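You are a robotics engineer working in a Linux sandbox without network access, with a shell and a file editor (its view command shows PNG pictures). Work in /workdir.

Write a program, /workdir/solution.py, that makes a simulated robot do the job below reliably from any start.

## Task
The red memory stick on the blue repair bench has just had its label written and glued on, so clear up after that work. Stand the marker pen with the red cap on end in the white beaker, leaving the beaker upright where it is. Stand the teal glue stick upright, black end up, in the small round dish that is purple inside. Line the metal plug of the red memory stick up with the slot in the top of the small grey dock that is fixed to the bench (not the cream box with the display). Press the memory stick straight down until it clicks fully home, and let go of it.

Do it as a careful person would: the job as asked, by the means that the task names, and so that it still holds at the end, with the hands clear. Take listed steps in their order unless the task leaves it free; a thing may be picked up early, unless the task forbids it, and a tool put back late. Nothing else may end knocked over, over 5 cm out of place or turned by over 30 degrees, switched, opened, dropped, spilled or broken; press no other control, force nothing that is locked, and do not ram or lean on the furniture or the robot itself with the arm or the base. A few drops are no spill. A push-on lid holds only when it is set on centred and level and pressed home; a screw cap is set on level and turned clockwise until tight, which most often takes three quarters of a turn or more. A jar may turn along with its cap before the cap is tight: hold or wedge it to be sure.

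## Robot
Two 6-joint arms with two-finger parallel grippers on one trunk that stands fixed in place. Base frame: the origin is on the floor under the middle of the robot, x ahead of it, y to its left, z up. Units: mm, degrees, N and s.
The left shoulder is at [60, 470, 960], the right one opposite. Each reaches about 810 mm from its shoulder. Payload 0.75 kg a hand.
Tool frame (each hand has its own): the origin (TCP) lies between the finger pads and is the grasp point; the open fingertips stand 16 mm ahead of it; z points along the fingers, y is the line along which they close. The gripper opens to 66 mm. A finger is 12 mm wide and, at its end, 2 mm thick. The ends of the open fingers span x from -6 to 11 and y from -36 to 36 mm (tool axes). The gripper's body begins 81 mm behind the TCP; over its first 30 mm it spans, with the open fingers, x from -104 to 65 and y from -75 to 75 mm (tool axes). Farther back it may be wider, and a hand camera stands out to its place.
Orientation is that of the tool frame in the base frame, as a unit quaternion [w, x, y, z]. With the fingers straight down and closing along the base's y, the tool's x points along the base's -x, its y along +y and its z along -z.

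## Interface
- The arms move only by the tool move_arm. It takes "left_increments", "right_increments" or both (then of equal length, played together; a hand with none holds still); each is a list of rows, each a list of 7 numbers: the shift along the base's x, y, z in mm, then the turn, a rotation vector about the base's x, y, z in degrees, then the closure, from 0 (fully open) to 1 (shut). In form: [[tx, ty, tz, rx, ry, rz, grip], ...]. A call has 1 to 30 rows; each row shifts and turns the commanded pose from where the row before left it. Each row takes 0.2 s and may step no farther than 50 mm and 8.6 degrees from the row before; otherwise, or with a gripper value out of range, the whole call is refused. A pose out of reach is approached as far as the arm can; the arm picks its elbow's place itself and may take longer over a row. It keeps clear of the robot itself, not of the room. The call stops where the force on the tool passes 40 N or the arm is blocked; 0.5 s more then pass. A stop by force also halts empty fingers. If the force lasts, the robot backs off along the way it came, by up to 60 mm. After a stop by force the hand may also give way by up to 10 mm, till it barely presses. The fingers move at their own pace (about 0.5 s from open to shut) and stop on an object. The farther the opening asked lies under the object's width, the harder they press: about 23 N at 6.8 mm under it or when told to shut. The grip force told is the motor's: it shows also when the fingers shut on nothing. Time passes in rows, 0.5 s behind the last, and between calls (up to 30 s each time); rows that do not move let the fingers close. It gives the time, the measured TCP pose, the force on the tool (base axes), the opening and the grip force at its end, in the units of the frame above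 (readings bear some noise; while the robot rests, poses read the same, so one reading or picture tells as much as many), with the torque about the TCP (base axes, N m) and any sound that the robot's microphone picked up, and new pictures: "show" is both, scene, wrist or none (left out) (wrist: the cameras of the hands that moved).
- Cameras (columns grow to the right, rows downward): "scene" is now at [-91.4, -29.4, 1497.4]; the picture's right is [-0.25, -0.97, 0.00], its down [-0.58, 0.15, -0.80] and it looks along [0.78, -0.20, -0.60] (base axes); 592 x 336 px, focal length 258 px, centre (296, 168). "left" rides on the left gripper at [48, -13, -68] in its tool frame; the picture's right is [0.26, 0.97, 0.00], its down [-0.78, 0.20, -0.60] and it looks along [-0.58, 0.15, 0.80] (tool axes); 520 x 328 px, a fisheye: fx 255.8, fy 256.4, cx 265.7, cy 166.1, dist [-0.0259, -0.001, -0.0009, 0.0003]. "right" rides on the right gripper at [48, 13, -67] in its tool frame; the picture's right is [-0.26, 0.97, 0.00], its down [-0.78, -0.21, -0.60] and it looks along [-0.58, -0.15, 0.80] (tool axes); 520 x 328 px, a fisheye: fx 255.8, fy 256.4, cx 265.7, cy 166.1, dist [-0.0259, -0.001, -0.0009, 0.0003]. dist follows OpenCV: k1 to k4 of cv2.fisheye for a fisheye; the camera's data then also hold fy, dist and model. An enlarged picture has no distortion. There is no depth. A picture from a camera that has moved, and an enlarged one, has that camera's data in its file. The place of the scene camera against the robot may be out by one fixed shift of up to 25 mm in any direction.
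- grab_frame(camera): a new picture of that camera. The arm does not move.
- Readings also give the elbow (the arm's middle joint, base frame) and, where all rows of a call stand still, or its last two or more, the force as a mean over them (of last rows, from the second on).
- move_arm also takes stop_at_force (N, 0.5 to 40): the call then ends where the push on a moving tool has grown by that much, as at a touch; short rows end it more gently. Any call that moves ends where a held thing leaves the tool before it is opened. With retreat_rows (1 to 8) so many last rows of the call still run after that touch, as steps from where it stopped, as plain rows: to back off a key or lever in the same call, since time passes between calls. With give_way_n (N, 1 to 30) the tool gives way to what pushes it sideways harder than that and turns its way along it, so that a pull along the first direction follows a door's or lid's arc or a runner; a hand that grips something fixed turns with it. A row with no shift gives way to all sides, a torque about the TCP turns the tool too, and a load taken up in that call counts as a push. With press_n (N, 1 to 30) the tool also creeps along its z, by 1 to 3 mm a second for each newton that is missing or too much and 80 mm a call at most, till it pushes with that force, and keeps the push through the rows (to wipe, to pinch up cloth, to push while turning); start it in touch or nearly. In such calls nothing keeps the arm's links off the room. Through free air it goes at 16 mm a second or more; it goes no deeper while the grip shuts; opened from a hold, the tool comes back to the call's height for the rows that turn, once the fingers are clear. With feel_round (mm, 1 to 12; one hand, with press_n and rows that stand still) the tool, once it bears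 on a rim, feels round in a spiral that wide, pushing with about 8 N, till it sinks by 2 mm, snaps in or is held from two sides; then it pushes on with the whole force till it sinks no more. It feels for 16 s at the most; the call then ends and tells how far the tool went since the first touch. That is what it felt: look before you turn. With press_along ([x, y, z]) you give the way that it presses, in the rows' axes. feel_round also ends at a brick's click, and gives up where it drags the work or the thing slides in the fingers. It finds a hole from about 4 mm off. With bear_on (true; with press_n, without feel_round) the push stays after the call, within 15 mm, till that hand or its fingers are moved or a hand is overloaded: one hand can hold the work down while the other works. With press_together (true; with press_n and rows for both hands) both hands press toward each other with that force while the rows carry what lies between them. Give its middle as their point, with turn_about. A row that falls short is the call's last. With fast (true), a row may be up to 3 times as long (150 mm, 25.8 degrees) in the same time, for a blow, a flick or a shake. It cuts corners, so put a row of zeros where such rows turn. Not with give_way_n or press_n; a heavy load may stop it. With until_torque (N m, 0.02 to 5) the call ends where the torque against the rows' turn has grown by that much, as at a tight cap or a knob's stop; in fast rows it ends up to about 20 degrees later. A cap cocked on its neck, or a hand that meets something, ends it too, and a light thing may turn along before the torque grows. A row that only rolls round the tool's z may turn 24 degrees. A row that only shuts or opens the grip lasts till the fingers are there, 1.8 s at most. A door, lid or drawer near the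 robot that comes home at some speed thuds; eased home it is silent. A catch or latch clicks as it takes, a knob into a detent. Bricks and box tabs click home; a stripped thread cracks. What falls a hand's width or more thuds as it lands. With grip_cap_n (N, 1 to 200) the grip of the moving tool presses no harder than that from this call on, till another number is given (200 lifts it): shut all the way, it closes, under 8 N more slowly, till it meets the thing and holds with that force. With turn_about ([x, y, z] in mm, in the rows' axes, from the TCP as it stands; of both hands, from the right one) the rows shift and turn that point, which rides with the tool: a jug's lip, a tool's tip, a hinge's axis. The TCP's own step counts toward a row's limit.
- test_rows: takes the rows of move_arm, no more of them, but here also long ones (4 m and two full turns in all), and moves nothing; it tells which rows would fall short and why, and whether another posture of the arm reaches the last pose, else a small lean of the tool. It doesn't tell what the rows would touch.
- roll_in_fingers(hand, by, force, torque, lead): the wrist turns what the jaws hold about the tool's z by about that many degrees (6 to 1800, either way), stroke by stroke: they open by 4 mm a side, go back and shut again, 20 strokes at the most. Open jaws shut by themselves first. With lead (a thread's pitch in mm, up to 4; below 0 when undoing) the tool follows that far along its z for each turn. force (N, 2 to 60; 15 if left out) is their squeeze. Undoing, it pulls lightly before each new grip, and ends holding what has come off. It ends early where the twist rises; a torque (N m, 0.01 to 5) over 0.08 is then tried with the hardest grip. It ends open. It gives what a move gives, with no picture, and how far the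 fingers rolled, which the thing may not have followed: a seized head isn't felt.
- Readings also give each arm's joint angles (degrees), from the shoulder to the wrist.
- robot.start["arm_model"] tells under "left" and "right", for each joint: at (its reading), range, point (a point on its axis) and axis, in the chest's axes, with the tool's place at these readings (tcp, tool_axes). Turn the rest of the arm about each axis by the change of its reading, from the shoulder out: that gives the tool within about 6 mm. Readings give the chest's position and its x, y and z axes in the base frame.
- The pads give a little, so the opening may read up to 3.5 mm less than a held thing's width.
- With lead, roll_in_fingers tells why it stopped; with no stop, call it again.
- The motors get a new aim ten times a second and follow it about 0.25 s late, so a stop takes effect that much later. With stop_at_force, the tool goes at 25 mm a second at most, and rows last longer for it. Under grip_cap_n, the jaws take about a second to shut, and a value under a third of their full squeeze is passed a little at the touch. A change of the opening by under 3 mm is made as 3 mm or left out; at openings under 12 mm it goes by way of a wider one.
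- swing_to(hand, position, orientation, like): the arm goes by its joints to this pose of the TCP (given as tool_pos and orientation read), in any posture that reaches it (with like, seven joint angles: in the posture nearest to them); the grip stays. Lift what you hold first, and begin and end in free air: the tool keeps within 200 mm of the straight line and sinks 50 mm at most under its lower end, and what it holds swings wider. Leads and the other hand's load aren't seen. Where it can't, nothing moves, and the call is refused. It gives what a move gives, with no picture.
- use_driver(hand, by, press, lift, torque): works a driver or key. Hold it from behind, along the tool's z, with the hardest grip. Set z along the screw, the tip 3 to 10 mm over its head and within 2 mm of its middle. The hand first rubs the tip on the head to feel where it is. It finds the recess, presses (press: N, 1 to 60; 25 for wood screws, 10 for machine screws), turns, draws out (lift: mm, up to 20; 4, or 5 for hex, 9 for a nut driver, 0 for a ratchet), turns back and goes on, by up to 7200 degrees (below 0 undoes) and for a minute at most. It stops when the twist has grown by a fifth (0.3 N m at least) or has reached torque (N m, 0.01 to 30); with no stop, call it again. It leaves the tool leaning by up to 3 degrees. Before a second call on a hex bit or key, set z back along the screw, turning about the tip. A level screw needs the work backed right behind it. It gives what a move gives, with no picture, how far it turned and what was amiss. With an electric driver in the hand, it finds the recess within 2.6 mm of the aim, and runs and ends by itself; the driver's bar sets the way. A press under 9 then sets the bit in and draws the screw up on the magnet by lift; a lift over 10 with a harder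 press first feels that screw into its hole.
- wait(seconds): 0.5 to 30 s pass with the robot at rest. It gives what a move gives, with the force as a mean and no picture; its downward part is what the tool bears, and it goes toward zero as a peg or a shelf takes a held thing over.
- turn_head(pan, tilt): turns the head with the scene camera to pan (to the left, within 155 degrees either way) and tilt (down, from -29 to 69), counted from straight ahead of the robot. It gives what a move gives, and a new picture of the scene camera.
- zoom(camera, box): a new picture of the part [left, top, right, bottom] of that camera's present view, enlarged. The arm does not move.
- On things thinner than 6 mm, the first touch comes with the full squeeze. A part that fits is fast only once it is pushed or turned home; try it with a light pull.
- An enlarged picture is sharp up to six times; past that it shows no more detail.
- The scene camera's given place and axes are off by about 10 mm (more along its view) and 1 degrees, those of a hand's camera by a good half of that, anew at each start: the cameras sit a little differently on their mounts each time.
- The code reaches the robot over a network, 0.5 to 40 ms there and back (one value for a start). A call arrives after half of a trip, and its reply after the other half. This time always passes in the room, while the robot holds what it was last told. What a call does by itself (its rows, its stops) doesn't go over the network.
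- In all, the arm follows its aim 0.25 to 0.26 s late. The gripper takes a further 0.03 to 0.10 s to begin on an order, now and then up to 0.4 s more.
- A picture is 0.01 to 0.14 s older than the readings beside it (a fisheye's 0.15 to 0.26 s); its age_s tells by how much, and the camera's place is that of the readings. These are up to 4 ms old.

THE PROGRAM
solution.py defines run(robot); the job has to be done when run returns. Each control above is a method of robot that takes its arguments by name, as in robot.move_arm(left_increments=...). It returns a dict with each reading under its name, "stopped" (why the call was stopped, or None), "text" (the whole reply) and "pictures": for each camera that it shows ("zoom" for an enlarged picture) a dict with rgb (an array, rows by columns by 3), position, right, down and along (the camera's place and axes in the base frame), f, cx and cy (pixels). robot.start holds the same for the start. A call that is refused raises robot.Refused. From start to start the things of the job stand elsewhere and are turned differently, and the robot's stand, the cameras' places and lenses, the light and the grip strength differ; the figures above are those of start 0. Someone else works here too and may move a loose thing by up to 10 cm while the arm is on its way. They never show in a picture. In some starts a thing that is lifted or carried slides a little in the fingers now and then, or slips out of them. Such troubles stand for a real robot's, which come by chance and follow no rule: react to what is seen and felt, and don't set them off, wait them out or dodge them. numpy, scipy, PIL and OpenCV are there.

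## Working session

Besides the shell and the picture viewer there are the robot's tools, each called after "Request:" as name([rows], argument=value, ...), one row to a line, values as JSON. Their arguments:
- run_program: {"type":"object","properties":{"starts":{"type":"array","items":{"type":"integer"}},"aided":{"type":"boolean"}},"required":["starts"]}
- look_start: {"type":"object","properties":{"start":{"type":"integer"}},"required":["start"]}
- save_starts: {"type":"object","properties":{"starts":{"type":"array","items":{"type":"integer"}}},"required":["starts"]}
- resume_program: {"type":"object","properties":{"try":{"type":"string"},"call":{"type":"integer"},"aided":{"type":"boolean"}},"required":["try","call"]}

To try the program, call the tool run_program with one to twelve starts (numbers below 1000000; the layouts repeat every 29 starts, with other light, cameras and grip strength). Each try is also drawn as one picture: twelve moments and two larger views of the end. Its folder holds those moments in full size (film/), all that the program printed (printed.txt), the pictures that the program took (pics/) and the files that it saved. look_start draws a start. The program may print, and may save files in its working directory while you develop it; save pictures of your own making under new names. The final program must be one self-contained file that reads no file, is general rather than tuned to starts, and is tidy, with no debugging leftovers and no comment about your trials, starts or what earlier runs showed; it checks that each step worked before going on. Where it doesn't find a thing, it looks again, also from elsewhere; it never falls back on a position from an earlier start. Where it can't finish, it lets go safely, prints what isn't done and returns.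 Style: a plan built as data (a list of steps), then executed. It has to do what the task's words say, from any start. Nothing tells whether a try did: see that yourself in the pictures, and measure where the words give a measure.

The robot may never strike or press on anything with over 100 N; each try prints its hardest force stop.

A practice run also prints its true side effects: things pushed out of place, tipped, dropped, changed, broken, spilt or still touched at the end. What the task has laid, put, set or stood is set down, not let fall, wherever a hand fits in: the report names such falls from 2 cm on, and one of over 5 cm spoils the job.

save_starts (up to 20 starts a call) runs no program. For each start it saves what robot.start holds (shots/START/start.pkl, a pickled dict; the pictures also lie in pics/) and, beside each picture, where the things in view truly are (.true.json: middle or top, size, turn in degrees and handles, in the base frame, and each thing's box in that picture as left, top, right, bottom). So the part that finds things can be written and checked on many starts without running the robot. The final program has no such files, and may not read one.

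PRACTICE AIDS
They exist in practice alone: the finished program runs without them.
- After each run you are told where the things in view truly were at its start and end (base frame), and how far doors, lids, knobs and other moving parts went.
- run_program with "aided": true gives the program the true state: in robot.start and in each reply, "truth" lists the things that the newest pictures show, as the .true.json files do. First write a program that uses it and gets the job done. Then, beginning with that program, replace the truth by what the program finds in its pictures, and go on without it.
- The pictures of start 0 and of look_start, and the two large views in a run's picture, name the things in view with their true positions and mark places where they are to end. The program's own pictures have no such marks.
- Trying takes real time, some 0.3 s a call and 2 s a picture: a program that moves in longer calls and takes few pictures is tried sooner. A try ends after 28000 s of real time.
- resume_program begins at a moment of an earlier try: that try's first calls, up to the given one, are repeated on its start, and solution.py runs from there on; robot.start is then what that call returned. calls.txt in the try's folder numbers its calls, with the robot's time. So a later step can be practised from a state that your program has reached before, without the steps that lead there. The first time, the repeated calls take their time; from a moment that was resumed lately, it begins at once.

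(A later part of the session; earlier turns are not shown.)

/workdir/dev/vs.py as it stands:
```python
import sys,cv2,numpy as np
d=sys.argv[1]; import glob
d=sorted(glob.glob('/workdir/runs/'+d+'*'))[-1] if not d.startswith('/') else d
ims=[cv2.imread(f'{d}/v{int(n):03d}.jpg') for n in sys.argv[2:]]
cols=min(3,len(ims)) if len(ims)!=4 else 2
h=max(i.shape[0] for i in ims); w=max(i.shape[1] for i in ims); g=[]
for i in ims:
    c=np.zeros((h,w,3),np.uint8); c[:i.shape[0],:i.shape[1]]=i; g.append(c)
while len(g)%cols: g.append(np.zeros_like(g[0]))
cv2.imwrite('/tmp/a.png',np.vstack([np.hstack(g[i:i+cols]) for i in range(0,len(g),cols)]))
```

```bash
cd /workdir; grep -n "" runs/022_start34/log.txt | sed -n '1,400p' | grep -n "carry_out\|plug_in\|TROUBLE" | head -30; awk '/^carry_out stick/{c++} c==1' runs/022_start34/log.txt | cut -c1-190 | head -120
```

```text
28:28:carry_out pen #16
114:114:carry_out glue #63
187:187:carry_out stick #97
316:316:  TROUBLE the hand camera does not show the plug and the slot clearly
355:355:carry_out stick #166
carry_out stick #97
 best_way stick #98
  -> grip(left m1.63 op35 at[ 3.6 14.6 17.5] z[-0.23, -0.91, -0.34] x[0.08, 0.33, -0.94])
 better_place stick #98
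  best_way stick #98
   -> grip(left m3.61 op34 at[ 0.  11.7 20.2] z[0.0, -0.82, -0.57] x[-0.0, 0.57, -0.82])
  best_way stick #98
   -> None
  best_way stick #98
   -> None
  best_way stick #98
   -> grip(left m3.67 op34 at[ 0.  11.7 20.2] z[-0.0, -0.82, -0.57] x[-0.0, 0.57, -0.82])
  best_way stick #98
   -> None
  best_way stick #98
   -> None
  best_way stick #98
   -> grip(left m2.37 op35 at[ 3.6 14.6 17.5] z[-0.23, -0.91, -0.34] x[0.08, 0.33, -0.94])
  best_way stick #98
   -> None
  best_way stick #98
   -> grip(left m1.85 op35 at[ 3.6 14.6 17.5] z[-0.23, -0.91, -0.34] x[0.08, 0.33, -0.94])
  best_way stick #98
   -> None
  best_way stick #98
   -> None
  best_way stick #98
   -> None
  best_way stick #98
   -> grip(left m2.32 op35 at[ 3.6 14.6 17.5] z[-0.23, -0.91, -0.34] x[0.08, 0.33, -0.94])
  best_way stick #98
   -> None
  best_way stick #98
   -> grip(left m3.22 op34 at[ 1.6 12.9 21.1] z[-0.1, -0.81, -0.57] x[0.07, 0.57, -0.82])
  -> grip(left m1.12 op34 at[ 1.7 13.6  9.6] z[-0.12, -0.98, 0.17] x[-0.02, -0.17, -0.98]) (array([504. , 172. , 904.5]), np.float64(105.17748003293464))
 look_over grip(left m1.12 op34 at[ 1.7 13.6  9.6] z[-0.12, -0.98, 0.17] x[-0.02, -0.17, -0.98]) memory stick #98
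  look_at left #98
   travel left #99
    q [ 50.7  37.8  47.8 -10.1  92.7  94.2] err [ 0.3 -0.8  2.7 -0.6 -0.9  0. ] op 65.9
   take_bearings left #100
     locate v045 cream 8 like 0.71 d [ 2.5 15.8 11.3] [ 2.  -2.   1.6]
    bias [-20.2 -17.2   0.4] [-4.  -1.1 -0.7]
  find beaker #101
    locate v046 white 1 like 0.99 d [-0. -0. -0.] [-0.1 -0.6 -2.7]
   found (array([ 670.2, -176.6,  960. ]), [0.0, 0.0, 1.0]) (array([ 680., -175.,  960.]), 106.0, 0)
  sight left memory stick #102
    locate v047 red 2 like 0.89 d [-0.5  0.3  0.4] [-0.   0.1  0.5]
 pick grip(left m1.12 op34 at[ 1.7 13.6  9.6] z[-0.12, -0.98, 0.17] x[-0.02, -0.17, -0.98]) memory stick #103
  travel left #104
   q [ 47.6  37.8  54.1 -12.4  85.8  95. ] err [ 0.4  0.4 -0.4 -0.1  0.3  0.7] op 33.8
  sight left memory stick #105
    locate v048 red 2 like 0.94 d [ 0.1 -0.8 -0.2] [-0.2  0.  -0. ]
   line err [-0.1 -2.5  1.8] [-0.4 -0.5  0.1] op 33.8 F [ 2.4 -3.3  5.9] jr 27
   line err [-0.5  1.4 -3.4] [0.5 0.3 0.1] op 33.8 F [-4.6  4.5  2. ] jr 27
  sight left memory stick #108
    locate v049 red 2 like 0.94 d [ 0.1 -0.   0.1] [-0.2  0.1 -0.1]
   line err [ 0.6 -2.4  3.2] [-0.3 -0.1 -0. ] op 33.8 F [ 2.3 -3.2  5.6] jr 26
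   line err [-0.5 -0.9  1. ] [-0.1 -0.  -0.2] op 23.0 F [ 2.1 -3.9  6.3] jr 26
   line err [-0.3 -0.7  0.2] [-0.2 -0.1 -0.2] op 23.4 F [ 11.2 -15.4  14.4] jr 26
   line err [ 0.1  4.1 -9.7] [1.  0.6 0.1] op 17.3 F [-0.4  0.1 -8.8] jr 27
  inspect_hold left #115
    locate v050 red 2 like 0.86 d [-0.1  0.5  0.1] [ 1.6 -0.3 -0.1]
   hold: tool at [ 0.8 13.7  9.1] z [-0.09, -0.98, 0.17] op 17.3 est [440.4  84.5 939.6] true (array([453.,  91., 940.]), 135.0, 90)
 set_down left #116
  travel left #116
   q [ 35.5  47.7  33.6 -13.7 105.9 138.6] err [ 0.1  0.2 -1.7 -0.3  1.6 -0.4] op 17.3
  inspect_hold left #117
    locate v051 red 2 like 0.93 d [-0.3  0.1 -0.1] [ 0.5 -0.7 -0.2]
   hold: tool at [ 0.6 13.5  9. ] z [-0.09, -0.98, 0.16] op 17.3 est [502.9 172.2 957.1] true (array([520., 180., 954.]), -166.0, 90)
  lower left #118
    line err [0.4 0.5 3.9] [-0.3 -0.5  0.2] op 17.3 F [10.5 -8.7 13.5] jr 20
    line err [0.8 0.2 4.1] [-0.1 -0.3  0.3] op 17.3 F [-21.7  15.6   2.4] jr 20
   inspect_hold left #120
     locate v052 red 2 like 0.9 d [ 0.1 -0.1 -0.2] [-0.3  0.5 -0.1]
    hold: tool at [ 0.7 13.4  9. ] z [-0.09, -0.98, 0.17] op 17.3 est [505.  172.1 907.3] true (array([523., 179., 905.]), -165.0, 91)
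   let_go left #121
     line err [ 1.1 -2.4 -6.4] [-0.   0.2 -0.2] op 30.2 F [ 4.4 -2.5  4.8] jr 2
 clear_hands #123
  travel left #123
   q [ 19.5   7.8  56.    0.5 115.9  49. ] err [-0.5 -0.1 -0.5  0.5 -0.2 -0.4] op 30.2
 find memory stick #124
   locate v053 red 2 like 0.88 d [ 4.5  2.6 -0. ] [ 0.   0.1 -0.6]
  found (array([509.5, 174.7, 904.5]), [-0.26, 0.97, 0.0]) (array([523., 179., 904.]), -165.0, 90)
 best_way stick #125
  -> grip(left m3.65 op34 at[ 0.  11.7 20.2] z[-0.0, -0.82, -0.57] x[-0.0, 0.57, -0.82])
 look_over grip(left m3.65 op34 at[ 0.  11.7 20.2] z[-0.0, -0.82, -0.57] x[-0.0, 0.57, -0.82]) memory stick #125
  look_at left #125
   travel left #126
    q [ 16.3  17.4  79.6  27.   68.8 115.8] err [ 0.2  0.1  0.2 -1.   0.5  1.1] op 65.9
   take_bearings left #127
     locate v054 cream 8 like 0.17 d [ 4.1 -3.5 -7.9] [-0.1  0.3  2.2]
    bias [-20.2 -17.2   0.1] [-4.  -1.1 -0.7]
  find beaker #128
    locate v055 white 1 like 0.99 d [-0.  0. -0.] [-0.1 -0.6 -2.6]
   found (array([ 670.1, -176.6,  960. ]), [0.0, 0.0, 1.0]) (array([ 680., -175.,  960.]), 106.0, 0)
  sight left memory stick #129
    locate v056 red 2 like 0.95 d [-17.1 -13.5  -5.3] [-1.3  3.5 -2.7]
 best_way stick #130
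  -> grip(left m3.63 op34 at[-0.  11.7 20.2] z[0.0, -0.82, -0.57] x[-0.0, 0.57, -0.82])
 pick grip(left m3.63 op34 at[-0.  11.7 20.2] z[0.0, -0.82, -0.57] x[-0.0, 0.57, -0.82]) memory stick #130
  travel left #131
   q [ 19.8  21.   88.5  30.9  56.7 108.9] err [ 0.2 -0.4 -0.2 -0.4  0.2  0.8] op 33.8
  sight left memory stick #132
    locate v057 red 2 like 0.96 d [ 3.8  0.7 -0.5] [-0.3  1.5 -0.4]
   line err [-2.8  2.1 -0.7] [-0.1  0.4  0.2] op 33.8 F [-15.8   7.1   0.8] jr 42
   line err [-0.1 -0.6 -0.3] [ 0.  -0.1 -0.1] op 33.8 F [-16.4   7.1  -1.1] jr 41
  sight left memory stick #135
    locate v058 red 2 like 0.93 d [1.8 0.5 0.4] [-0.1  1.4 -0. ]
   line err [ 1.3  1.5 -1.3] [ 0.  -0.   0.1] op 33.8 F [-14.6   7.6   1. ] jr 39
   line err [ 0.7 -1.8 -0. ] [-0.1 -0.3  0. ] op 22.0 F [10.9 -3.1 -2.2] jr 39
   line err [-0.6 -1.4  0.1] [-0.  -0.1 -0.2] op 22.0 F [10.2 -4.7 -2.1] jr 39
   line err [-1.2  0.9 -6.5] [ 0.4  0.9 -0.1] op 16.9 F [-0.2 -0.5 -9.2] jr 41
  inspect_hold left #142
    locate v059 red 2 like 0.93 d [-0.4  0.8  0.6] [-3.1  0.8 -0.5]
   hold: tool at [ 0.1 13.  19.3] z [-0.05, -0.83, -0.56] op 16.9 est [493.7 162.8 942.1] true (array([517., 177., 944.]), -167.0, 89)
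 bring_over stick left #143
  best_seat stick left #143
   -> m1.74 tool z [0.56, -0.61, -0.56] x [-0.39, 0.4, -0.83]
  travel left #143
   q [ 20.1  17.7  95.9  53.8  26.1 -67.3] err [-0.8  0.4 -0.4  3.3  0.8 -2.8] op 16.9
```

```bash
cd /workdir; sed -n '306,480p' runs/022_start34/log.txt | cut -c1-190
```

```text
   q [ 20.1  17.7  95.9  53.8  26.1 -67.3] err [-0.8  0.4 -0.4  3.3  0.8 -2.8] op 16.9
  inspect_hold left #145
    locate v060 red 2 like 0.97 d [ 0.4 -0.5  0.3] [ 0.4  0.7 -0.3]
   hold: tool at [ 0.4 13.3 19.6] z [-0.04, -0.83, -0.55] op 16.9 est [556.5 182.  973.4] true (array([575., 213., 972.]), 48.0, 3)
  line err [0.7 1.2 2.9] [-0.3 -0.2 -0.4] op 16.9 F [ 4.5 -0.8  5. ] jr 15
 plug_offset left #147
   locate v061 grey 2 like 0.42 d [  2.8 -24.3   5.1] [-4.5 -2.8 -0.7]
  inspect_hold left #148
    locate v062 red 2 like 0.93 d [-0.1  0.1 -0.1] [-0.2 -0.1 -0.2]
   hold: tool at [ 0.3 13.3 19.5] z [-0.04, -0.83, -0.55] op 16.9 est [554.1 182.4 966.6] true (array([573., 214., 964.]), 48.0, 4)
  TROUBLE the hand camera does not show the plug and the slot clearly
clear_hands #148
 inspect_hold left #148
   locate v063 red 2 like 0.93 d [0.2 0.  0.1] [0.2 0.2 0.1]
  hold: tool at [ 0.2 13.3 19.6] z [-0.04, -0.83, -0.55] op 16.9 est [554.1 182.4 966.4] true (array([572., 214., 963.]), 48.0, 4)
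  line err [-0.3 -0.4 -4.2] [0.4 0.3 0.1] op 16.9 F [ 0.4 -0.1 -9.1] jr 16
 set_down left #150
  travel left #150
   q [ 23.9  22.4  82.7  23.2  56.5 117. ] err [ 1.2 -0.7  0.1 -3.3 -1.2  3.3] op 16.9
  inspect_hold left #152
    locate v064 red 2 like 0.94 d [-0.3  0.3 -0.4] [-0.3 -1.3 -0.2]
   hold: tool at [ 0.  12.8 19.5] z [-0.04, -0.82, -0.57] op 16.9 est [498.7 162.  951.6] true (array([521., 176., 954.]), -165.0, 87)
  lower left #153
    line err [0.5 0.1 2.4] [-0.1 -0.4  0.4] op 16.9 F [ 1.3 -1.5  6.8] jr 40
    line err [0.6 0.2 0.9] [-0.1  0.3 -0.1] op 16.9 F [-14.5   4.8   0.2] jr 40
   inspect_hold left #155
     locate v065 red 2 like 0.92 d [ 0.  -0.3 -0.3] [ 0.8 -0.5  0.6]
    hold: tool at [ 0.1 12.3 19.4] z [-0.03, -0.82, -0.58] op 16.9 est [498.7 162.8 904.2] true (array([522., 179., 905.]), -165.0, 89)
   let_go left #156
     line err [-0.5 -0.7 -3. ] [-0.   0.3 -0.1] op 29.9 F [18.  -7.3 -2.2] jr 46
 travel left #158
  q [ 19.3   8.   55.8   1.6 115.9  47.8] err [-0.7  0.1 -0.7  1.6 -0.2 -1.6] op 29.9
review #159
 find beaker scene #159
   locate v066 white 1 like 0.99 d [ 0. -0. -0.] [-0.1 -0.6 -2.9]
  found (array([ 670.2, -176.6,  960. ]), [0.0, 0.0, 1.0]) (array([ 680., -175.,  960.]), 106.0, 0)
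 find dish scene #161
   locate v067 purple 2 like 0.9 d [ 0.   0.  -0.1] [ 0.   0.1 -0. ]
  found (array([511.9,  71.7, 906. ]), [0.0, 0.0, 1.0]) (array([524.,  76., 906.]), 136.0, 0)
  locate v068 teal 3 like 0.93 d [-1.1  3.4 -0.1] [0.  0.  4.2]
 find dock scene #163
   locate v069 grey 2 like 0.81 d [-0.   0.  -0.1] [ 0.   0.1 -0. ]
  found (array([573.6, 159.1, 915. ]), [0.0, 0.0, 1.0]) (array([587., 163., 915.]), -135.0, 0)
  locate v070 red 2 like 0.0 d [-0.2 -0.8 -0.1] [-0.   0.   0.1]
 find memory stick scene #165
   locate v071 red 2 like 0.89 d [10.9 11.7 -0. ] [0.  0.1 2.3]
  found (array([509.6, 174.4, 904.5]), [-0.24, 0.97, 0.0]) (array([523., 179., 904.]), -166.0, 90)
 clear_hands #166
 STATES ['done', 'done', 'open']
carry_out stick #166
 best_way stick #167
  -> grip(left m3.33 op34 at[ 0.  12.4 17.8] z[0.0, -0.91, -0.42] x[-0.0, 0.42, -0.91])
 look_over grip(left m3.33 op34 at[ 0.  12.4 17.8] z[0.0, -0.91, -0.42] x[-0.0, 0.42, -0.91]) memory stick #167
  look_at left #167
   travel left #168
    q [ 22.1  23.6  66.6  15.6  78.5 125.2] err [ 0.7 -0.2  0.6 -1.5  0.4  0.8] op 65.9
   take_bearings left #169
     locate v072 cream 8 like 0.17 d [-1.2 -1.4  4. ] [-2.5 -0.3 -1.5]
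    bias [-20.2 -17.2   5.5] [-4.  -1.1 -0.7]
  find beaker #170
    locate v073 white 1 like 0.99 d [-0.  0. -0.] [-0.1 -0.6 -2.6]
   found (array([ 670.1, -176.6,  960. ]), [0.0, 0.0, 1.0]) (array([ 680., -175.,  960.]), 106.0, 0)
  sight left memory stick #171
    locate v074 red 2 like 0.97 d [-13.7  -8.2   0.4] [-0.6  3.  -1.8]
 best_way stick #172
  -> grip(left m3.33 op34 at[ 0.  12.4 17.8] z[-0.0, -0.91, -0.42] x[-0.0, 0.42, -0.91])
 pick grip(left m3.33 op34 at[ 0.  12.4 17.8] z[-0.0, -0.91, -0.42] x[-0.0, 0.42, -0.91]) memory stick #172
  travel left #173
   q [ 22.8  24.6  79.1  18.6  64.8 120.4] err [-0.1 -0.1 -0.2 -0.1  0.1  0.9] op 33.8
  sight left memory stick #174
    locate v075 red 2 like 0.94 d [ 2.4 -0.3 -0.7] [-0.3  1.7 -0.4]
   line err [-2.4  0.1 -0.7] [ 0.1  0.4 -0.1] op 33.8 F [-13.7   7.5   0.7] jr 39
   line err [-0.6 -0.1 -1.6] [ 0.1  0.1 -0.2] op 33.8 F [-17.4   6.7  -1.4] jr 38
  sight left memory stick #177
    locate v076 red 2 like 0.96 d [1.5 0.  0.1] [ 0.5  1.7 -0.2]
   line err [ 0.2  0.1 -0.2] [-0.2 -0.3  0.2] op 33.8 F [-13.6   6.9   1.3] jr 37
   line err [0.3 0.4 0.9] [-0.  -0.  -0.2] op 22.0 F [-18.1   7.5   0.5] jr 36
   line err [0.4 0.5 0.9] [ 0.1 -0.1 -0.1] op 22.0 F [0.2 1.8 8.3] jr 36
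   line err [-1.1 -1.5 -7. ] [ 0.1  0.6 -0.2] op 16.9 F [-0.3  0.5 -8.8] jr 38
  inspect_hold left #184
    locate v077 red 2 like 0.98 d [0.3 0.5 0.2] [-2.6 -2.  -1.1]
   hold: tool at [ 0.1 12.5 18.5] z [-0.04, -0.89, -0.46] op 16.9 est [498.2 164.  942.3] true (array([520., 176., 943.]), -166.0, 90)
 bring_over stick left #185
  best_seat stick left #185
   -> m1.56 tool z [0.6, -0.65, -0.46] x [-0.31, 0.34, -0.89]
  travel left #185
   q [ 19.2  17.1 101.1  78.9  23.2 -93.7] err [-0.8 -0.  -0.2  1.3  1.  -1.1] op 16.9
  inspect_hold left #187
    locate v078 red 2 like 0.97 d [ 0.3 -0.2 -0.1] [ 0.1  2.2 -0.4]
   hold: tool at [ 0.2 13.  18.3] z [-0.04, -0.91, -0.42] op 16.9 est [555.6 184.9 974.5] true (array([573., 220., 967.]), 49.0, 6)
  line err [-1.1 -0.2  3.6] [ 0.2 -0.5 -0.1] op 16.9 F [ 1.1 -1.3  3.9] jr 13
 plug_offset left #189
   locate v079 grey 2 like 0.35 d [-15.3  -9.9   6. ] [-1.2  1.4 -2.3]
  inspect_hold left #190
    locate v080 red 2 like 0.92 d [ 0.  -0.1  0.1] [ 0.3 -0.1  0.1]
   hold: tool at [ 0.2 13.  18.3] z [-0.04, -0.91, -0.42] op 16.9 est [552.3 180.9 967.1] true (array([569., 217., 957.]), 49.0, 6)
  TROUBLE the hand camera does not show the plug and the slot clearly
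clear_hands #190
 inspect_hold left #190
   locate v081 red 2 like 0.93 d [ 0.2 -0.1  0. ] [-0.   0.  -0.2]
  hold: tool at [ 0.3 12.9 18.5] z [-0.04, -0.91, -0.42] op 16.9 est [552.2 180.9 966.9] true (array([568., 217., 956.]), 49.0, 6)
  line err [-1.6 -1.9 -7.2] [-0.1  0.8 -0.3] op 16.9 F [-0.2 -1.6 -7.7] jr 14
 set_down left #192
  travel left #192
   q [ 25.7  25.3  75.6  14.9  63.5 122.2] err [ 0.8 -0.5 -0.4 -1.9 -1.1  1.7] op 16.9
  inspect_hold left #194
    locate v082 red 2 like 0.98 d [-0.5  0.3  0.1] [-0.5 -2.1  0.2]
   hold: tool at [ 0.2 12.5 18.5] z [-0.05, -0.89, -0.46] op 16.9 est [503.3 163.3 955.3] true (array([525., 174., 957.]), -166.0, 90)
  lower left #195
    line err [ 0.  -0.1  1.9] [ 0.  -0.5  0.5] op 16.9 F [ 2.6 -0.7  6.1] jr 39
   inspect_hold left #196
     locate v083 red 2 like 0.96 d [ 0.2 -0.  -0.3] [ 0.5 -0.   0.6]
    hold: tool at [ 0.1 12.2 18.6] z [-0.04, -0.89, -0.46] op 16.9 est [500.2 165.8 905.3] true (array([523., 179., 906.]), -166.0, 92)
   let_go left #197
     line err [ 0.1 -0.9 -5.6] [-0.   0.9 -0.1] op 29.9 F [ 0.5 -0.8 -8.1] jr 44
 travel left #199
  q [ 19.4   7.5  55.7   1.3 116.1  47.9] err [-0.6 -0.4 -0.8  1.2  0.  -1.6] op 29.9
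review #200
 find beaker scene #200
   locate v084 white 1 like 0.99 d [ 0. -0. -0.] [-0.1 -0.6 -2.7]
  found (array([ 670.2, -176.6,  960. ]), [0.0, 0.0, 1.0]) (array([ 680., -175.,  960.]), 106.0, 0)
 find dish scene #202
   locate v085 purple 2 like 0.9 d [ 0.1  0.  -0.2] [ -0.1   0.2 -11.9]
  found (array([512. ,  71.7, 906. ]), [0.0, 0.0, 1.0]) (array([524.,  76., 906.]), 136.0, 0)
  locate v086 teal 3 like 0.93 d [-1.2  3.3 -0.1] [-0. -0.  4.]
 find dock scene #204
   locate v087 grey 2 like 0.81 d [ 0.  -0.  -0.1] [ 0.  0. -0.]
  found (array([573.6, 159.1, 915. ]), [0.0, 0.0, 1.0]) (array([587., 163., 915.]), -135.0, 0)
  locate v088 red 2 like 0.0 d [ 0.4 -1.1  0. ] [ 0.  -0.1  0. ]
 find memory stick scene #206
   locate v089 red 2 like 0.89 d [10.   8.4 -0. ] [0.  0.1 1.5]
  found (array([510.1, 174.2, 904.5]), [-0.23, 0.97, 0.0]) (array([523., 178., 904.]), -167.0, 90)
 clear_hands #207
 STATES ['done', 'done', 'open']
carry_out stick #207
 best_way stick #208
  -> grip(left m3.23 op34 at[ 0.  11.7 20.2] z[0.0, -0.82, -0.57] x[-0.0, 0.57, -0.82])
 look_over grip(left m3.23 op34 at[ 0.  11.7 20.2] z[0.0, -0.82, -0.57] x[-0.0, 0.57, -0.82]) memory stick #208
  look_at left #208
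   travel left #209
    q [ 16.2  18.7  78.9  27.2  69.1 113.8] err [ 0.4  0.3  0.1 -1.3  0.2  1.1] op 65.9
   take_bearings left #210
     locate v090 cream 8 like 0.17 d [-4.9 -1.3  2.1] [-1.9  2.  -1.2]
    bias [-20.2 -17.2   5.7] [-4.  -1.1 -0.7]
  find beaker #211
    locate v091 white 1 like 0.99 d [-0.  0. -0.] [-0.1 -0.6 -2.6]
   found (array([ 670.1, -176.6,  960. ]), [0.0, 0.0, 1.0]) (array([ 680., -175.,  960.]), 106.0, 0)
  sight left memory stick #212
    locate v092 red 2 like 0.95 d [-16.9 -13.1   0.9] [-1.1  3.3 -2.8]
 best_way stick #213
  -> grip(left m3.23 op34 at[-0.  11.7 20.2] z[0.0, -0.82, -0.57] x[-0.0, 0.57, -0.82])
 pick grip(left m3.23 op34 at[-0.  11.7 20.2] z[0.0, -0.82, -0.57] x[-0.0, 0.57, -0.82]) memory stick #213
  travel left #214
   q [ 19.1  21.8  86.9  30.9  58.6 107.4] err [-0.1 -0.4 -0.3 -0.7  0.4  0.8] op 33.8
  sight left memory stick #215
    locate v093 red 2 like 0.95 d [ 3.5  0.5 -0.4] [-0.2  1.4 -0.3]
   line err [-3.1 -2.  -2.7] [0.1 0.3 0.4] op 33.8 F [-15.    6.    0.4] jr 41
   line err [-0.5  1.3 -1.1] [ 0.1 -0.  -0.2] op 33.8 F [-16.9   5.4  -2. ] jr 41
  sight left memory stick #218
    locate v094 red 2 like 0.94 d [ 1.5  0.7 -0.2] [-0.1  1.4 -0.1]
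   line err [ 0.3 -0.3  1.6] [-0.6 -0.1 -0.1] op 33.8 F [-12.3   6.1   2.7] jr 39
   line err [-0.3  0.4  0.6] [0.1 0.1 0.4] op 22.0 F [-12.    6.6   3.2] jr 39
   line err [ 0.9 -0.7 -7.9] [ 0.3  0.6 -0.4] op 16.9 F [ 0.5 -0.1 -9.5] jr 40
  inspect_hold left #224
    locate v095 red 2 like 0.94 d [1.1 1.2 0.9] [-2.  -1.1  0.9]
   hold: tool at [-0.1 11.7 21.6] z [-0.04, -0.81, -0.59] op 16.9 est [497.8 160.  941.3] true (array([521., 175., 943.]), -169.0, 89)
 bring_over stick left #225
  best_seat stick left #225
   -> m1.79 tool z [0.55, -0.59, -0.59] x [-0.43, 0.4, -0.81]
  travel left #225
   q [ 20.8  17.6  94.9  47.3  27.3 -59.1] err [-0.6  0.   0.2  3.4  0.9 -3. ] op 16.9
  inspect_hold left #227
    locate v096 red 2 like 0.91 d [ 0.4 -0.6  0.4] [ 0.4  2.6 -0.8]
   hold: tool at [ 0.2 12.8 21.6] z [-0.03, -0.84, -0.55] op 16.9 est [552. 180. 972.] true (array([571., 210., 971.]), 47.0, 4)
  line err [0.7 1.9 2. ] [ 0.  -0.  -0.2] op 16.9 F [17.2 -6.  -2.2] jr 15
```

```bash
cd /workdir; python3 dev/vs.py 022_start34 45 54 61 72 79 56
```

```text
(no output)
```

View /tmp/a.png

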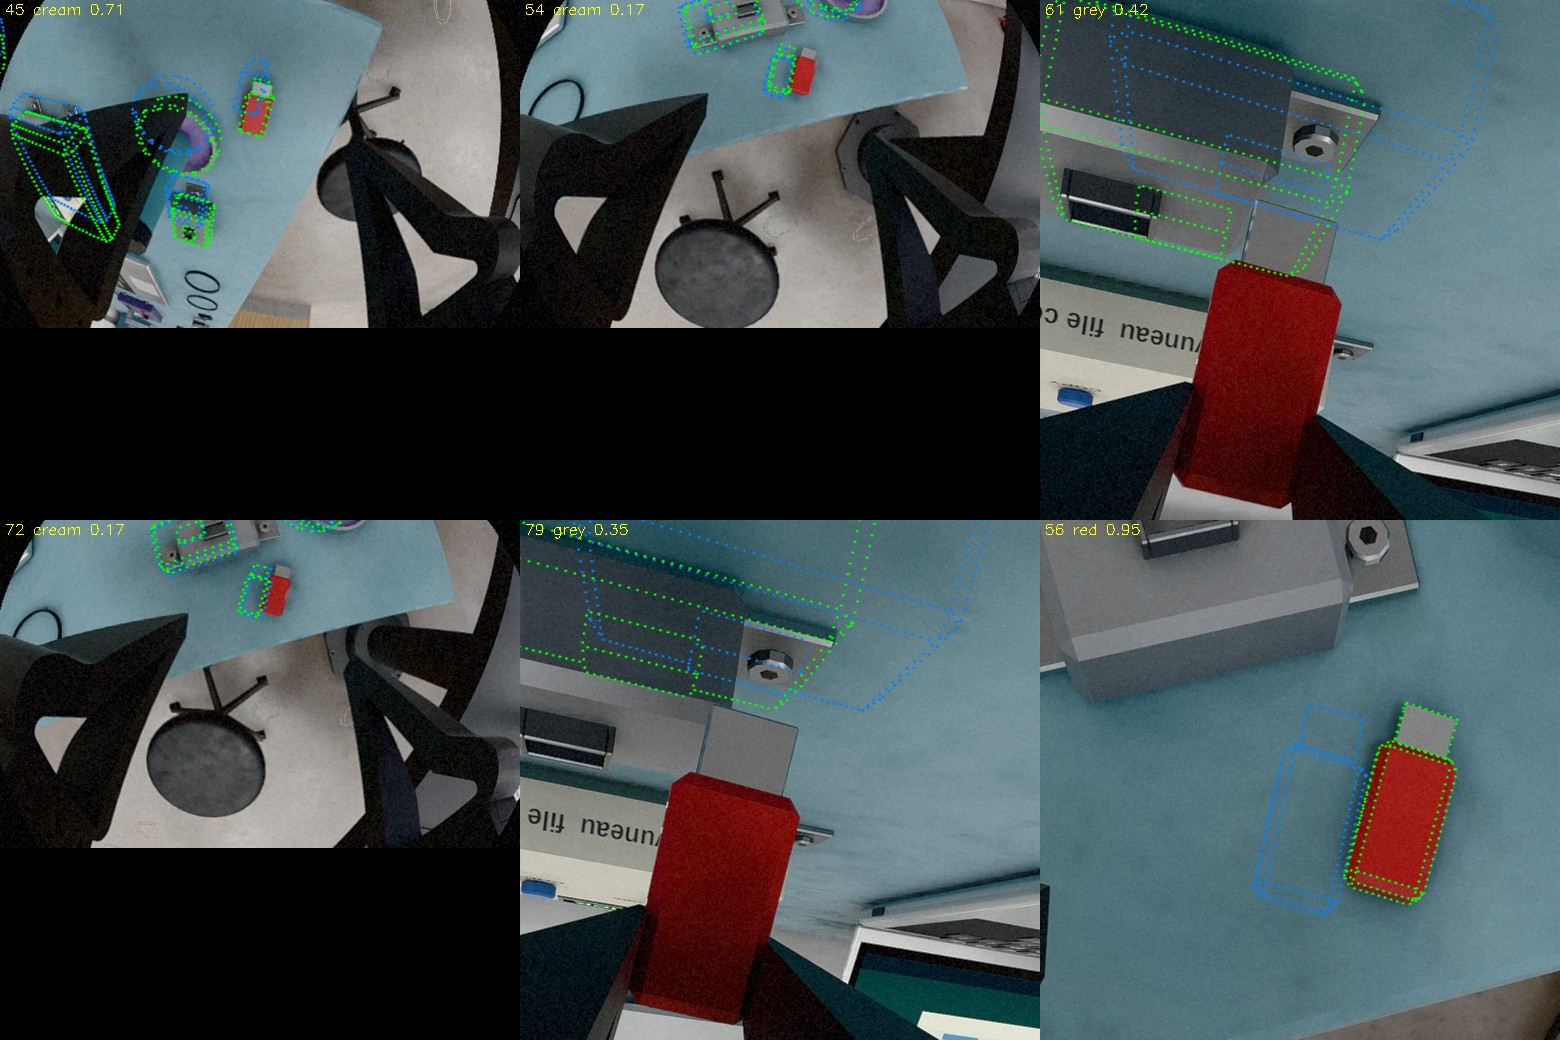

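```bash
cd /workdir; sed -n '26,110p' runs/022_start38/log.txt | cut -c1-200; cat dev/bias.py | head -40
```

```text
   locate v010 red 2 like 0.83 d [ 0.8  0.1 -0. ] [-0.1  0.1 -0.7]
  found (array([409.1,  39. , 904.5]), [0.72, 0.7, 0.0]) None
 turn_head #19
   locate v011 cream 1 like 0.99 d [0.1 1.  2.5] [ 0.2 -0.1 -0. ]
 find dish scene #21
   locate v012 purple 2 like 0.57 d [ 1.8  0.7 -0. ] [ 0.  -0.   1.8]
   locate v013 purple 2 like 0.24 d [ 0.  -0.4 -0. ] [-0.   0.  -3.2]
   locate v014 purple 2 like 0.56 d [26.   6.2 -0. ] [  0.   0. -11.]
   locate v015 purple 2 like 0.56 d [ 1.2  2.3 -0.1] [ -0.2   0.  -14.6]
   locate v016 purple 2 like 0.24 d [-0.4 -0.4  0. ] [-0.  -0.1 -0.9]
  UNSEEN None (array([571.,  44., 906.]), 37.0, 0)
 turn_head #28
   locate v017 cream 1 like 0.99 d [-0.1 -1.6 -2.8] [-0.2  0.1  0. ]
 find dish scene #30
   locate v018 purple 2 like 0.56 d [ 0.8  0.6 -0.1] [-0.   0.1  0.9]
   locate v019 purple 2 like 0.58 d [15.3  1.5 -0.1] [-0.1 -0.   0.7]
   locate v020 purple 2 like 0.15 d [ 0.4 -0.8  0. ] [-0. -0. -0.]
   locate v021 purple 2 like 0.57 d [ 1.4  2.1 -0.1] [-0.1  0.1 -1.7]
   locate v022 purple 2 like 0.2 d [-0.8  0.4 -0. ] [0.1 0.  1. ]
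  UNSEEN None (array([571.,  44., 906.]), 37.0, 0)
 turn_head #37
   locate v023 cream 1 like 0.97 d [0.1 3.2 4.4] [ 0.3 -0.3 -0. ]
 find dish scene #39
   locate v024 purple 2 like 0.61 d [2.  0.6 0. ] [-0.   0.  -1.3]
   locate v025 purple 2 like 0.6 d [13.1 -7.7  0. ] [ -0.1   0.  -14.1]
   locate v026 purple 2 like 0.61 d [  2.  -23.8   0.1] [ -0.   -0.  -15.7]
   locate v027 purple 2 like 0.61 d [1.5 0.3 0. ] [-0.1  0.  -2.6]
   locate v028 purple 2 like 0.61 d [ 10.5 -24.3   0.1] [ -0.1   0.1 179.9]
  found (array([562.3,  32. , 906. ]), [0.0, 0.0, 1.0]) (array([571.,  44., 906.]), 37.0, 0)
  cpu 3.29
 find glue stick scene #46
   locate v029 teal 3 like 0.84 d [-0.2 -0.1 -0.2] [-0.1 -0.9  1.9]
  found (array([481.4,  15. , 949. ]), [0.0, 0.0, 1.0]) (array([490.,  26., 949.]), 139.0, 0)
 clear_hands #48
 STATES ['open', 'open', 'open']
carry_out pen #48
 best_way pen #49
  -> grip(right m3.38 op34 at[ 1.   8.3 59.8] z[-0.1, -0.81, -0.57] x[-0.07, -0.57, 0.82])
  cpu 7.67
 look_over grip(right m3.38 op34 at[ 1.   8.3 59.8] z[-0.1, -0.81, -0.57] x[-0.07, -0.57, 0.82]) marker pen #49
  look_at right #49
   travel right #49
    q [ 68.   40.4  49.4 -35.8  96.1 106.7] err [ 0.1  1.3  0.5 -0.2  0.4  0.2] op 66.0
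   take_bearings right #50
    calib [np.float64(0.97), np.float64(0.97), np.float64(0.97)] (array([-6.2, -4. , -9.2]), array([ 0.4, -0.3,  0. ]))
     locate v030 cream 14 like 0.73 d [10.2 -5.8 -5.7] [ 5.2  1.8 -5.4]
    bias [-10.   -4.3   2.6] [-5.2 -1.8  5.4]
  find beaker #51
    locate v031 white 1 like 0.91 d [-0.5  0.  -0.2] [-0.1 -0.4  1.3]
   found (array([ 587.6, -153.2,  960. ]), [0.0, 0.0, 1.0]) (array([ 598., -142.,  960.]), -34.0, 0)
  find glue stick #52
    locate v032 teal 3 like 0.0 d [0. 0. 0.] [0. 0. 0.]
    locate v033 teal 3 like 0.34 d [ 5.3  1.9 -0. ] [0.  0.  0.4]
    locate v034 teal 3 like 0.35 d [-7.7 -7.4 -0. ] [-0.1  0.1 -1.9]
    locate v035 teal 3 like 0.43 d [-16.5 -10.    0. ] [ 0.1 -0.1 -2.4]
    locate v036 teal 3 like 0.36 d [1.7 2.5 0. ] [-0.   0.  -1.8]
    locate v037 teal 3 like 0.39 d [-0.2 -0.8 -0. ] [ 0.  -0.  -0.7]
    locate v038 teal 3 like 0.34 d [1.1 1.4 0. ] [ 0.1 -0.2 -2.7]
   UNSEEN (array([481.4,  15. , 949. ]), [0.0, 0.0, 1.0]) (array([490.,  26., 949.]), 139.0, 0)
   cpu 6.62
  sight right marker pen #61
    locate v039 red 3 like 0.87 d [ 1.5 -1.8 -1.1] [-0. -0. -0.]
 best_way pen #62
  -> grip(right m3.30 op34 at[ 1.   8.3 59.8] z[-0.1, -0.81, -0.57] x[-0.07, -0.57, 0.82])
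  cpu 6.06
 pick grip(right m3.30 op34 at[ 1.   8.3 59.8] z[-0.1, -0.81, -0.57] x[-0.07, -0.57, 0.82]) marker pen #62
  travel right #63
   q [ 65.   42.7  51.6 -31.6  88.2 114.2] err [ 0.3  0.4 -0.8 -0.1  0.5 -0.1] op 34.0
  sight right marker pen #64
    locate v040 red 3 like 0.85 d [-2.1  0.4  0.3] [ 0.1  0.1 -0.6]
   line err [-0.1  1.5  2.9] [ 0.2 -0.1  0.1] op 34.0 F [1.5 5.9 6.5] jr 23
   line err [-0.7 -0.6 -3.4] [-0.2  0.1 -0.1] op 34.0 F [3.3 7.9 6.4] jr 23
  sight right marker pen #67
    locate v041 red 3 like 0.73 d [-0.1 -0.5  0.4] [ 0.4 -0.1 -0.3]
   line err [ 1.3 -0.3  3.5] [ 0.4 -0.1 -0. ] op 34.0 F [1.  5.4 5.5] jr 23
   line err [-0.5 -0.1  1. ] [-0.  -0.1  0. ] op 21.8 F [-2.1 -0.3  6.9] jr 23
   line err [-0.3  0.2  1. ] [-0.2  0.1  0.2] op 22.4 F [-15.  -24.3   1.2] jr 22
   line err [  0.9  -0.7 -10.4] [-0.8  0.2 -0.5] op 19.2 F [-1.7 -3.3 -9.5] jr 22
  inspect_hold right #74
    locate v042 red 3 like 0.61 d [-0.4 -0.7  0.9] [ 0.4 -0.  -1.7]
   hold: tool at [-0.3 10.  60.8] z [-0.11, -0.81, -0.57] op 19.2 est [441.  -81.8 943.6] true (array([451., -69., 944.]), 141.0, 2)
 bring_over pen right #75
  best_seat pen right #75
   -> m1.58 tool z [0.76, 0.31, -0.57] x [0.54, 0.2, 0.82]
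  travel right #75
exec(open('/workdir/dev/shape3.py').read().split("if __name__")[0])
TH=make_things(); names={'marker pen':'pen','rinsing beaker':'beaker','bed glue dauber':'glue','glue dish':'dish','memory stick':'stick','memory stick dock':'dock','writer':'box'}
def calibrate(v,opening):
    front,rear=finger_parts(opening); best=(None,0)
    for T in search(front,[raised(np.eye(4),h) for h in range(-18,19,3)],v,16,2.0,keep=3):
        for _ in range(2): T=fit(front,T,v,(6,6,6,.5,.5,.5),4,[(p,T) for p in rear])
        g=likeness(front,T,v,[(p,T) for p in rear])
        if g>best[1]: best=T,g
    return best
ims=[]
for s in (3,12,20,22,23,26):
    o=pickle.load(open(f'runs/010_start{s}/out.pkl','rb')); tr={t['name']:t for t in o[0]['truth']}
    E=[e for e in o if e['tag'].startswith('wide')]
    if s in (3,12,20,23): E+=[dict(e,tag='011') for e in pickle.load(open(f'runs/011_start{s}/out.pkl','rb')) if not e['zoom'] and e['open']>60]
    for h in ('left','right'):
        K=[]
        for e in E:
            if e['cam']!=h: continue
            C=inv(e['pose'])@camera_pose(e['pic']); t=time.time(); T,g=calibrate(View(e['pic'],C),e['open']); K.append((g,T))
            print('  cal',s,h,round(g,2),T[:3,3],rotvec(T[:3,:3]),round(time.time()-t,2)) if s in (3,22) else 0
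        M=inv(max(K,key=lambda k:k[0])[1]); print('CAL',s,h,np.std([k[1][:3,3] for k in K],0),[round(k[0],2) for k in K])
        for e in E:
            if e['cam']!=h: continue
            v=View(e['pic'],e['pose']@M@inv(e['pose'])@camera_pose(e['pic']))
            bl=[(p,e['pose']) for P_ in finger_parts(e['open']) for p in P_]
            O=truepose('memory stick dock',tr); parts=[]
            for n in ('rinsing beaker','bed glue dauber','glue dish','memory stick dock','marker pen','memory stick'):
                T=inv(O)@truepose(n,tr); parts+=[Part(p.colour,carry(T,p.corners)) for p in TH[names[n]].parts]
            best=(None,0)
            for T in search(parts,[varied(O,np.array([0,0,hh,0,0,y])) for hh in (-15,0,15) for y in (-4,0,4)],v,40,8,bl,keep=2):
                for _ in range(2): T=fit(parts,T,v,(20,20,20,4,4,4),12,bl)
                g=likeness(parts,T,v,bl)
                if g>best[1]: best=T,g
            T,g=best; true=O@inv(T)@e['pose']
            W=truepose('writer',tr); W=T@inv(O)@W; Wf=fit(TH['box'].parts,W,v,(20,20,.1,.1,.1,.1),20,bl); 
            print(s,h[0],round(g,2),'q',e['q'].round(),'dp',(true[:3,3]-e['pose'][:3,3]).round(1),'base',rotvec(true[:3,:3]@e['pose'][:3,:3].T).round(1),'tool',rotvec(e['pose'][:3,:3].T@true[:3,:3]).round(1),'box',(inv(T)@Wf)[:2,3].round(1))
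            ims.append(draw(v,[(parts,T,(0,255,255)),(TH['box'].parts,Wf,(0,0,255))]))
sheet(ims[:9],3)
```

```bash
cd /workdir; for s in 41 44; do grep -B14 -A28 -m1 "TEXT stopped" runs/022_start$s/log.txt | cut -c1-190; echo ======; done
```

```text
   line err [-0.3 -0.1  0.6] [-0.2 -0.1  0. ] op 34.0 F [ 0.6 -2.   5.3] jr 30
  sight left memory stick #100
    locate v043 red 2 like 0.96 d [ 0.2  0.2 -0.6] [ 0.3 -1.   0. ]
   line err [ 0.4  0.8 -0.4] [-0.2  0.   0.1] op 33.8 F [1.5 0.8 6.4] jr 29
   line err [1.5 0.2 1.6] [-0.3  0.1 -0.2] op 23.4 F [-17.4  16.    0. ] jr 29
   line err [1.3 0.2 1.8] [ 0.1 -0.5  0.1] op 22.8 F [ 18.6 -12.6   4.7] jr 29
   line err [ -2.3  -1.7 -11. ] [ 0.9  1.1 -0.2] op 17.1 F [-0.7 -0.6 -8.3] jr 29
  inspect_hold left #107
    locate v044 red 2 like 0.96 d [0.8 0.7 0.2] [-0.1 -2.1  1.1]
   hold: tool at [ 1.5 14.8 19. ] z [-0.12, -0.92, -0.37] op 17.1 est [418.9  44.8 938.6] true (array([415.,  48., 939.]), 134.0, 90)
 bring_over stick left #108
  best_seat stick left #108
   -> m1.38 tool z [0.56, -0.74, -0.37] x [-0.25, 0.28, -0.93]
  travel left #108
   TEXT stopped in row 9 (left hand): the held thing left the tool; the commanded pose is now the measured one
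   TROUBLE the left arm was stopped in row 9 (left hand): the held thing left the tool; the commanded pose is now the measured one
clear_hands #109
 travel left #109
  q [ -0.  -24.9 102.9   0.7 100.4  -0.8] err [-0.1 -1.6  0.2  0.7 -0.5 -1. ] op 0.0
review #110
 find beaker scene #110
   locate v045 white 1 like 0.96 d [ 0.  -0.  -0.1] [0.2 0.6 0.8]
  found (array([ 680.1, -241.7,  960. ]), [0.0, 0.0, 1.0]) (array([ 677., -238.,  960.]), 47.0, 0)
 find dish scene #112
   locate v046 purple 2 like 0.9 d [ 0.  -0.  -0.1] [-0.   0.   3.7]
  found (array([619.1,  77.8, 906. ]), [0.0, 0.0, 1.0]) (array([616.,  83., 906.]), -176.0, 0)
  locate v047 teal 3 like 0.89 d [-2.6 -1.  -0.1] [  0.2   0.  -10.3]
 find dock scene #114
   locate v048 grey 2 like 0.79 d [-0. -0. -0.] [-0. -0. -0.]
  found (array([555. , 122.4, 915. ]), [0.0, 0.0, 1.0]) (array([552., 127., 915.]), -135.0, 0)
  locate v049 red 2 like 0.06 d [ 1.6 -0.1  0.2] [-0.3  0.   0. ]
 find memory stick scene #116
   locate v050 red 2 like 0.0 d [ 2.4 -0.5  0. ] [-0.   0.   0.2]
   locate v051 red 2 like 0.85 d [ 0.1 -0.2 -0. ] [0.  0.2 0.1]
  found (array([455.6,  -9.1, 904.5]), [1.0, -0.02, 0.0]) (array([452.,  -5., 904.]), -91.0, 90)
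 clear_hands #119
 STATES ['done', 'done', 'open']
carry_out stick #119
 best_way stick #120
  -> None
 better_place stick #120
  best_way stick #120
   -> None
======
 best_way pen #22
  -> grip(right m3.15 op34 at[  1.1   8.7 -61. ] z[-0.11, -0.86, 0.5] x[-0.06, -0.5, -0.87])
  cpu 7.21
 pick grip(right m3.15 op34 at[  1.1   8.7 -61. ] z[-0.11, -0.86, 0.5] x[-0.06, -0.5, -0.87]) marker pen #22
  travel right #23
   q [  30.9   46.    45.8   25.1   90.8 -104.7] err [-0.   0.2  0.   0.5 -0.1 -0.4] op 33.9
  sight right marker pen #24
    locate v012 red 3 like 0.9 d [5.7 2.  1.9] [-0.1 -0.1 -1.3]
   line err [0.4 0.2 1.2] [ 0.2 -0.   0.1] op 33.9 F [5.5 2.3 6.4] jr 19
  sight right marker pen #26
    locate v013 red 3 like 0.88 d [-0.9 -0.1  0.1] [-0.1 -0.1  0.2]
   line err [ 1.1 -1.2  1. ] [ 0.   0.1 -0.4] op 33.9 F [4.7 0.8 8.3] jr 19
   line err [ 1.9 -2.3  2.6] [ 0.1  0.  -0.6] op 22.4 F [12.2  2.2 12.9] jr 19
   line err [ 2.1 -2.   2.8] [-0.  -0.4 -0.4] op 22.8 F [-16.8 -16.    5.2] jr 19
   TEXT stopped in row 5 (right hand): the held thing left the tool; the commanded pose is now the measured one
   TROUBLE the right arm was stopped in row 5 (right hand): the held thing left the tool; the commanded pose is now the measured one
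clear_hands #33
 travel right #33
  q [  0.  -23.5 101.1  -1.  101.2  -1.2] err [-0.1 -0.3 -1.6 -0.8  0.4 -1.4] op 0.0
review #34
 find beaker scene #34
   locate v014 white 1 like 0.98 d [ 0.2 -0.2 -0.1] [0.2 0.6 1.4]
  found (array([ 629.9, -200.3,  960. ]), [0.0, 0.0, 1.0]) (array([ 651., -202.,  960.]), -147.0, 0)
 find marker pen scene #36
   locate v015 red 3 like 0.95 d [-4.8  3.8 -0.2] [0.6 0.5 1.9]
  found (array([422.7, -53.7, 909.1]), [-0.7, 0.71, 0.0]) (array([446., -53., 909.]), 134.0, 0)
 find dish scene #37
   locate v016 purple 2 like 0.94 d [-0.   0.  -0.1] [0.  0.2 1.2]
  found (array([504.,  38., 906.]), [0.0, 0.0, 1.0]) (array([527.,  37., 906.]), 24.0, 0)
  locate v017 teal 3 like 0.07 d [ 6.  -0.1  0. ] [ 0.  -0.   1.5]
 find glue stick scene #39
   locate v018 teal 3 like 0.78 d [ 0.  -0.1 -0.1] [-0.   0.3  3.5]
  found (array([452.7,  93.9, 949. ]), [0.0, 0.0, 1.0]) (array([477.,  94., 949.]), 64.0, 0)
 find dock scene #40
   locate v019 grey 2 like 0.85 d [ 0.  0. -0.] [-0. -0. -0.]
  found (array([527.9, 127.7, 915. ]), [0.0, 0.0, 1.0]) (array([552., 127., 915.]), -135.0, 0)
  locate v020 red 2 like 0.0 d [ 0.9 -0.9  0.1] [-0.3 -0.1  0.3]
 find memory stick scene #42
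   locate v021 red 2 like 0.87 d [ 0. -0. -0.] [-0.   0.   0.1]
  found (array([395. ,  49.5, 904.5]), [0.7, 0.71, 0.0]) (array([418.,  50., 904.]), 135.0, 90)
 clear_hands #43
 STATES ['open', 'open', 'open']
carry_out pen #43
======
```

```bash
cd /workdir; sed -n '110,150p' runs/022_start38/log.txt | cut -c1-200; python3 dev/vs.py 022_start38 12 24 29 32 42 41; ls runs/022_start38 | grep -v "^v"; ls runs/022_start38/film
```

```text
  travel right #75
   TEXT heard: thud
   TEXT stopped in row 20 (right hand): the held thing left the tool; the commanded pose is now the measured one
   TROUBLE the right arm was stopped in row 20 (right hand): the held thing left the tool; the commanded pose is now the measured one
clear_hands #76
 travel right #76
  TEXT heard: thud
  q [  0.6 -24.9 103.3  -0.2 100.6   0.4] err [ 0.7 -1.6  0.6 -0.4 -0.4  0.3] op 0.0
review #77
 find beaker scene #77
   locate v043 white 1 like 0.99 d [-0.1  0.  -0.1] [-0.1 -0.4 -0.5]
  found (array([ 587.6, -153.2,  960. ]), [0.0, 0.0, 1.0]) (array([ 598., -142.,  960.]), -34.0, 0)
 find marker pen scene #79
   locate v044 red 3 like 0.0 d [-2.3  1.   0. ] [-0.  -0.  -0.8]
   locate v045 red 3 like 0.12 d [ 1.1 -0.9 -0. ] [0.1 0.1 0.3]
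   locate v046 red 3 like 0.03 d [ 3.3  3.1 -0. ] [-0.   0.1 -0.1]
   locate v047 red 3 like 0.12 d [3.2 1.6 0. ] [ 0.  -0.  -0.7]
  UNSEEN (array([439.9, -80. , 909.1]), [-0.77, 0.64, 0.0]) (array([ 353., -181.,    9.]), -176.0, 18)
  cpu 3.25
 find dish scene #85
   locate v048 purple 2 like 0.95 d [0.1 0.  0. ] [-0.   0.  -0.5]
  found (array([562.3,  32. , 906. ]), [0.0, 0.0, 1.0]) (array([571.,  44., 906.]), 37.0, 0)
  locate v049 teal 3 like 0.07 d [-4.   1.1 -0. ] [-0.  -0.  -0.1]
 find glue stick scene #87
   locate v050 teal 3 like 0.84 d [-0.1 -0.  -0.2] [-0.1 -1.  -3.9]
  found (array([481.3,  15. , 949. ]), [0.0, 0.0, 1.0]) (array([490.,  26., 949.]), 139.0, 0)
 find dock scene #88
   locate v051 grey 2 like 0.79 d [ 0.1  0.1 -0. ] [0.1 0.1 0. ]
  found (array([543. , 115.6, 915. ]), [0.0, 0.0, 1.0]) (array([552., 127., 915.]), -135.0, 0)
  locate v052 red 2 like 0.05 d [1.3 0.8 0.2] [-0.3  0.  -0.2]
 find memory stick scene #90
   locate v053 red 2 like 0.83 d [ 0.1  0.  -0. ] [-0.   0.   0.3]
  found (array([409.1,  39. , 904.5]), [0.72, 0.7, 0.0]) (array([418.,  50., 904.]), 135.0, 90)
 turn_head #91
   locate v054 cream 1 like 0.99 d [-0.  -1.9 -2.3] [-0.2  0.2 -0. ]
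 find marker pen scene #94
   locate v055 red 3 like 0.0 d [-4.1  0.8  0. ] [-0.  -0.   2.1]
   locate v056 red 3 like 0.14 d [ 2.3 -0.2 -0. ] [0.  0.1 1.1]
   locate v057 red 3 like 0.09 d [-0.  -0.4  0. ] [-0.  -0.  -0.7]
   locate v058 red 3 like 0.12 d [-1.7 -0.4  0. ] [-0.1 -0.1  4.7]
  UNSEEN (array([439.9, -80. , 909.1]), [-0.77, 0.64, 0.0]) (array([ 353., -181.,    9.]), -176.0, 18)
calls.txt
film
film.png
log.txt
pics
printed.txt
solution.py
st225.pkl
st267.pkl
st313.pkl
st350.pkl
st48.pkl
start.pkl
00_0s.png
01_21s.png
02_64s.png
03_97s.png
04_130s.png
05_159s.png
06_213s.png
07_279s.png
08_318s.png
09_357s.png
10_443s.png
11_489s.png
```

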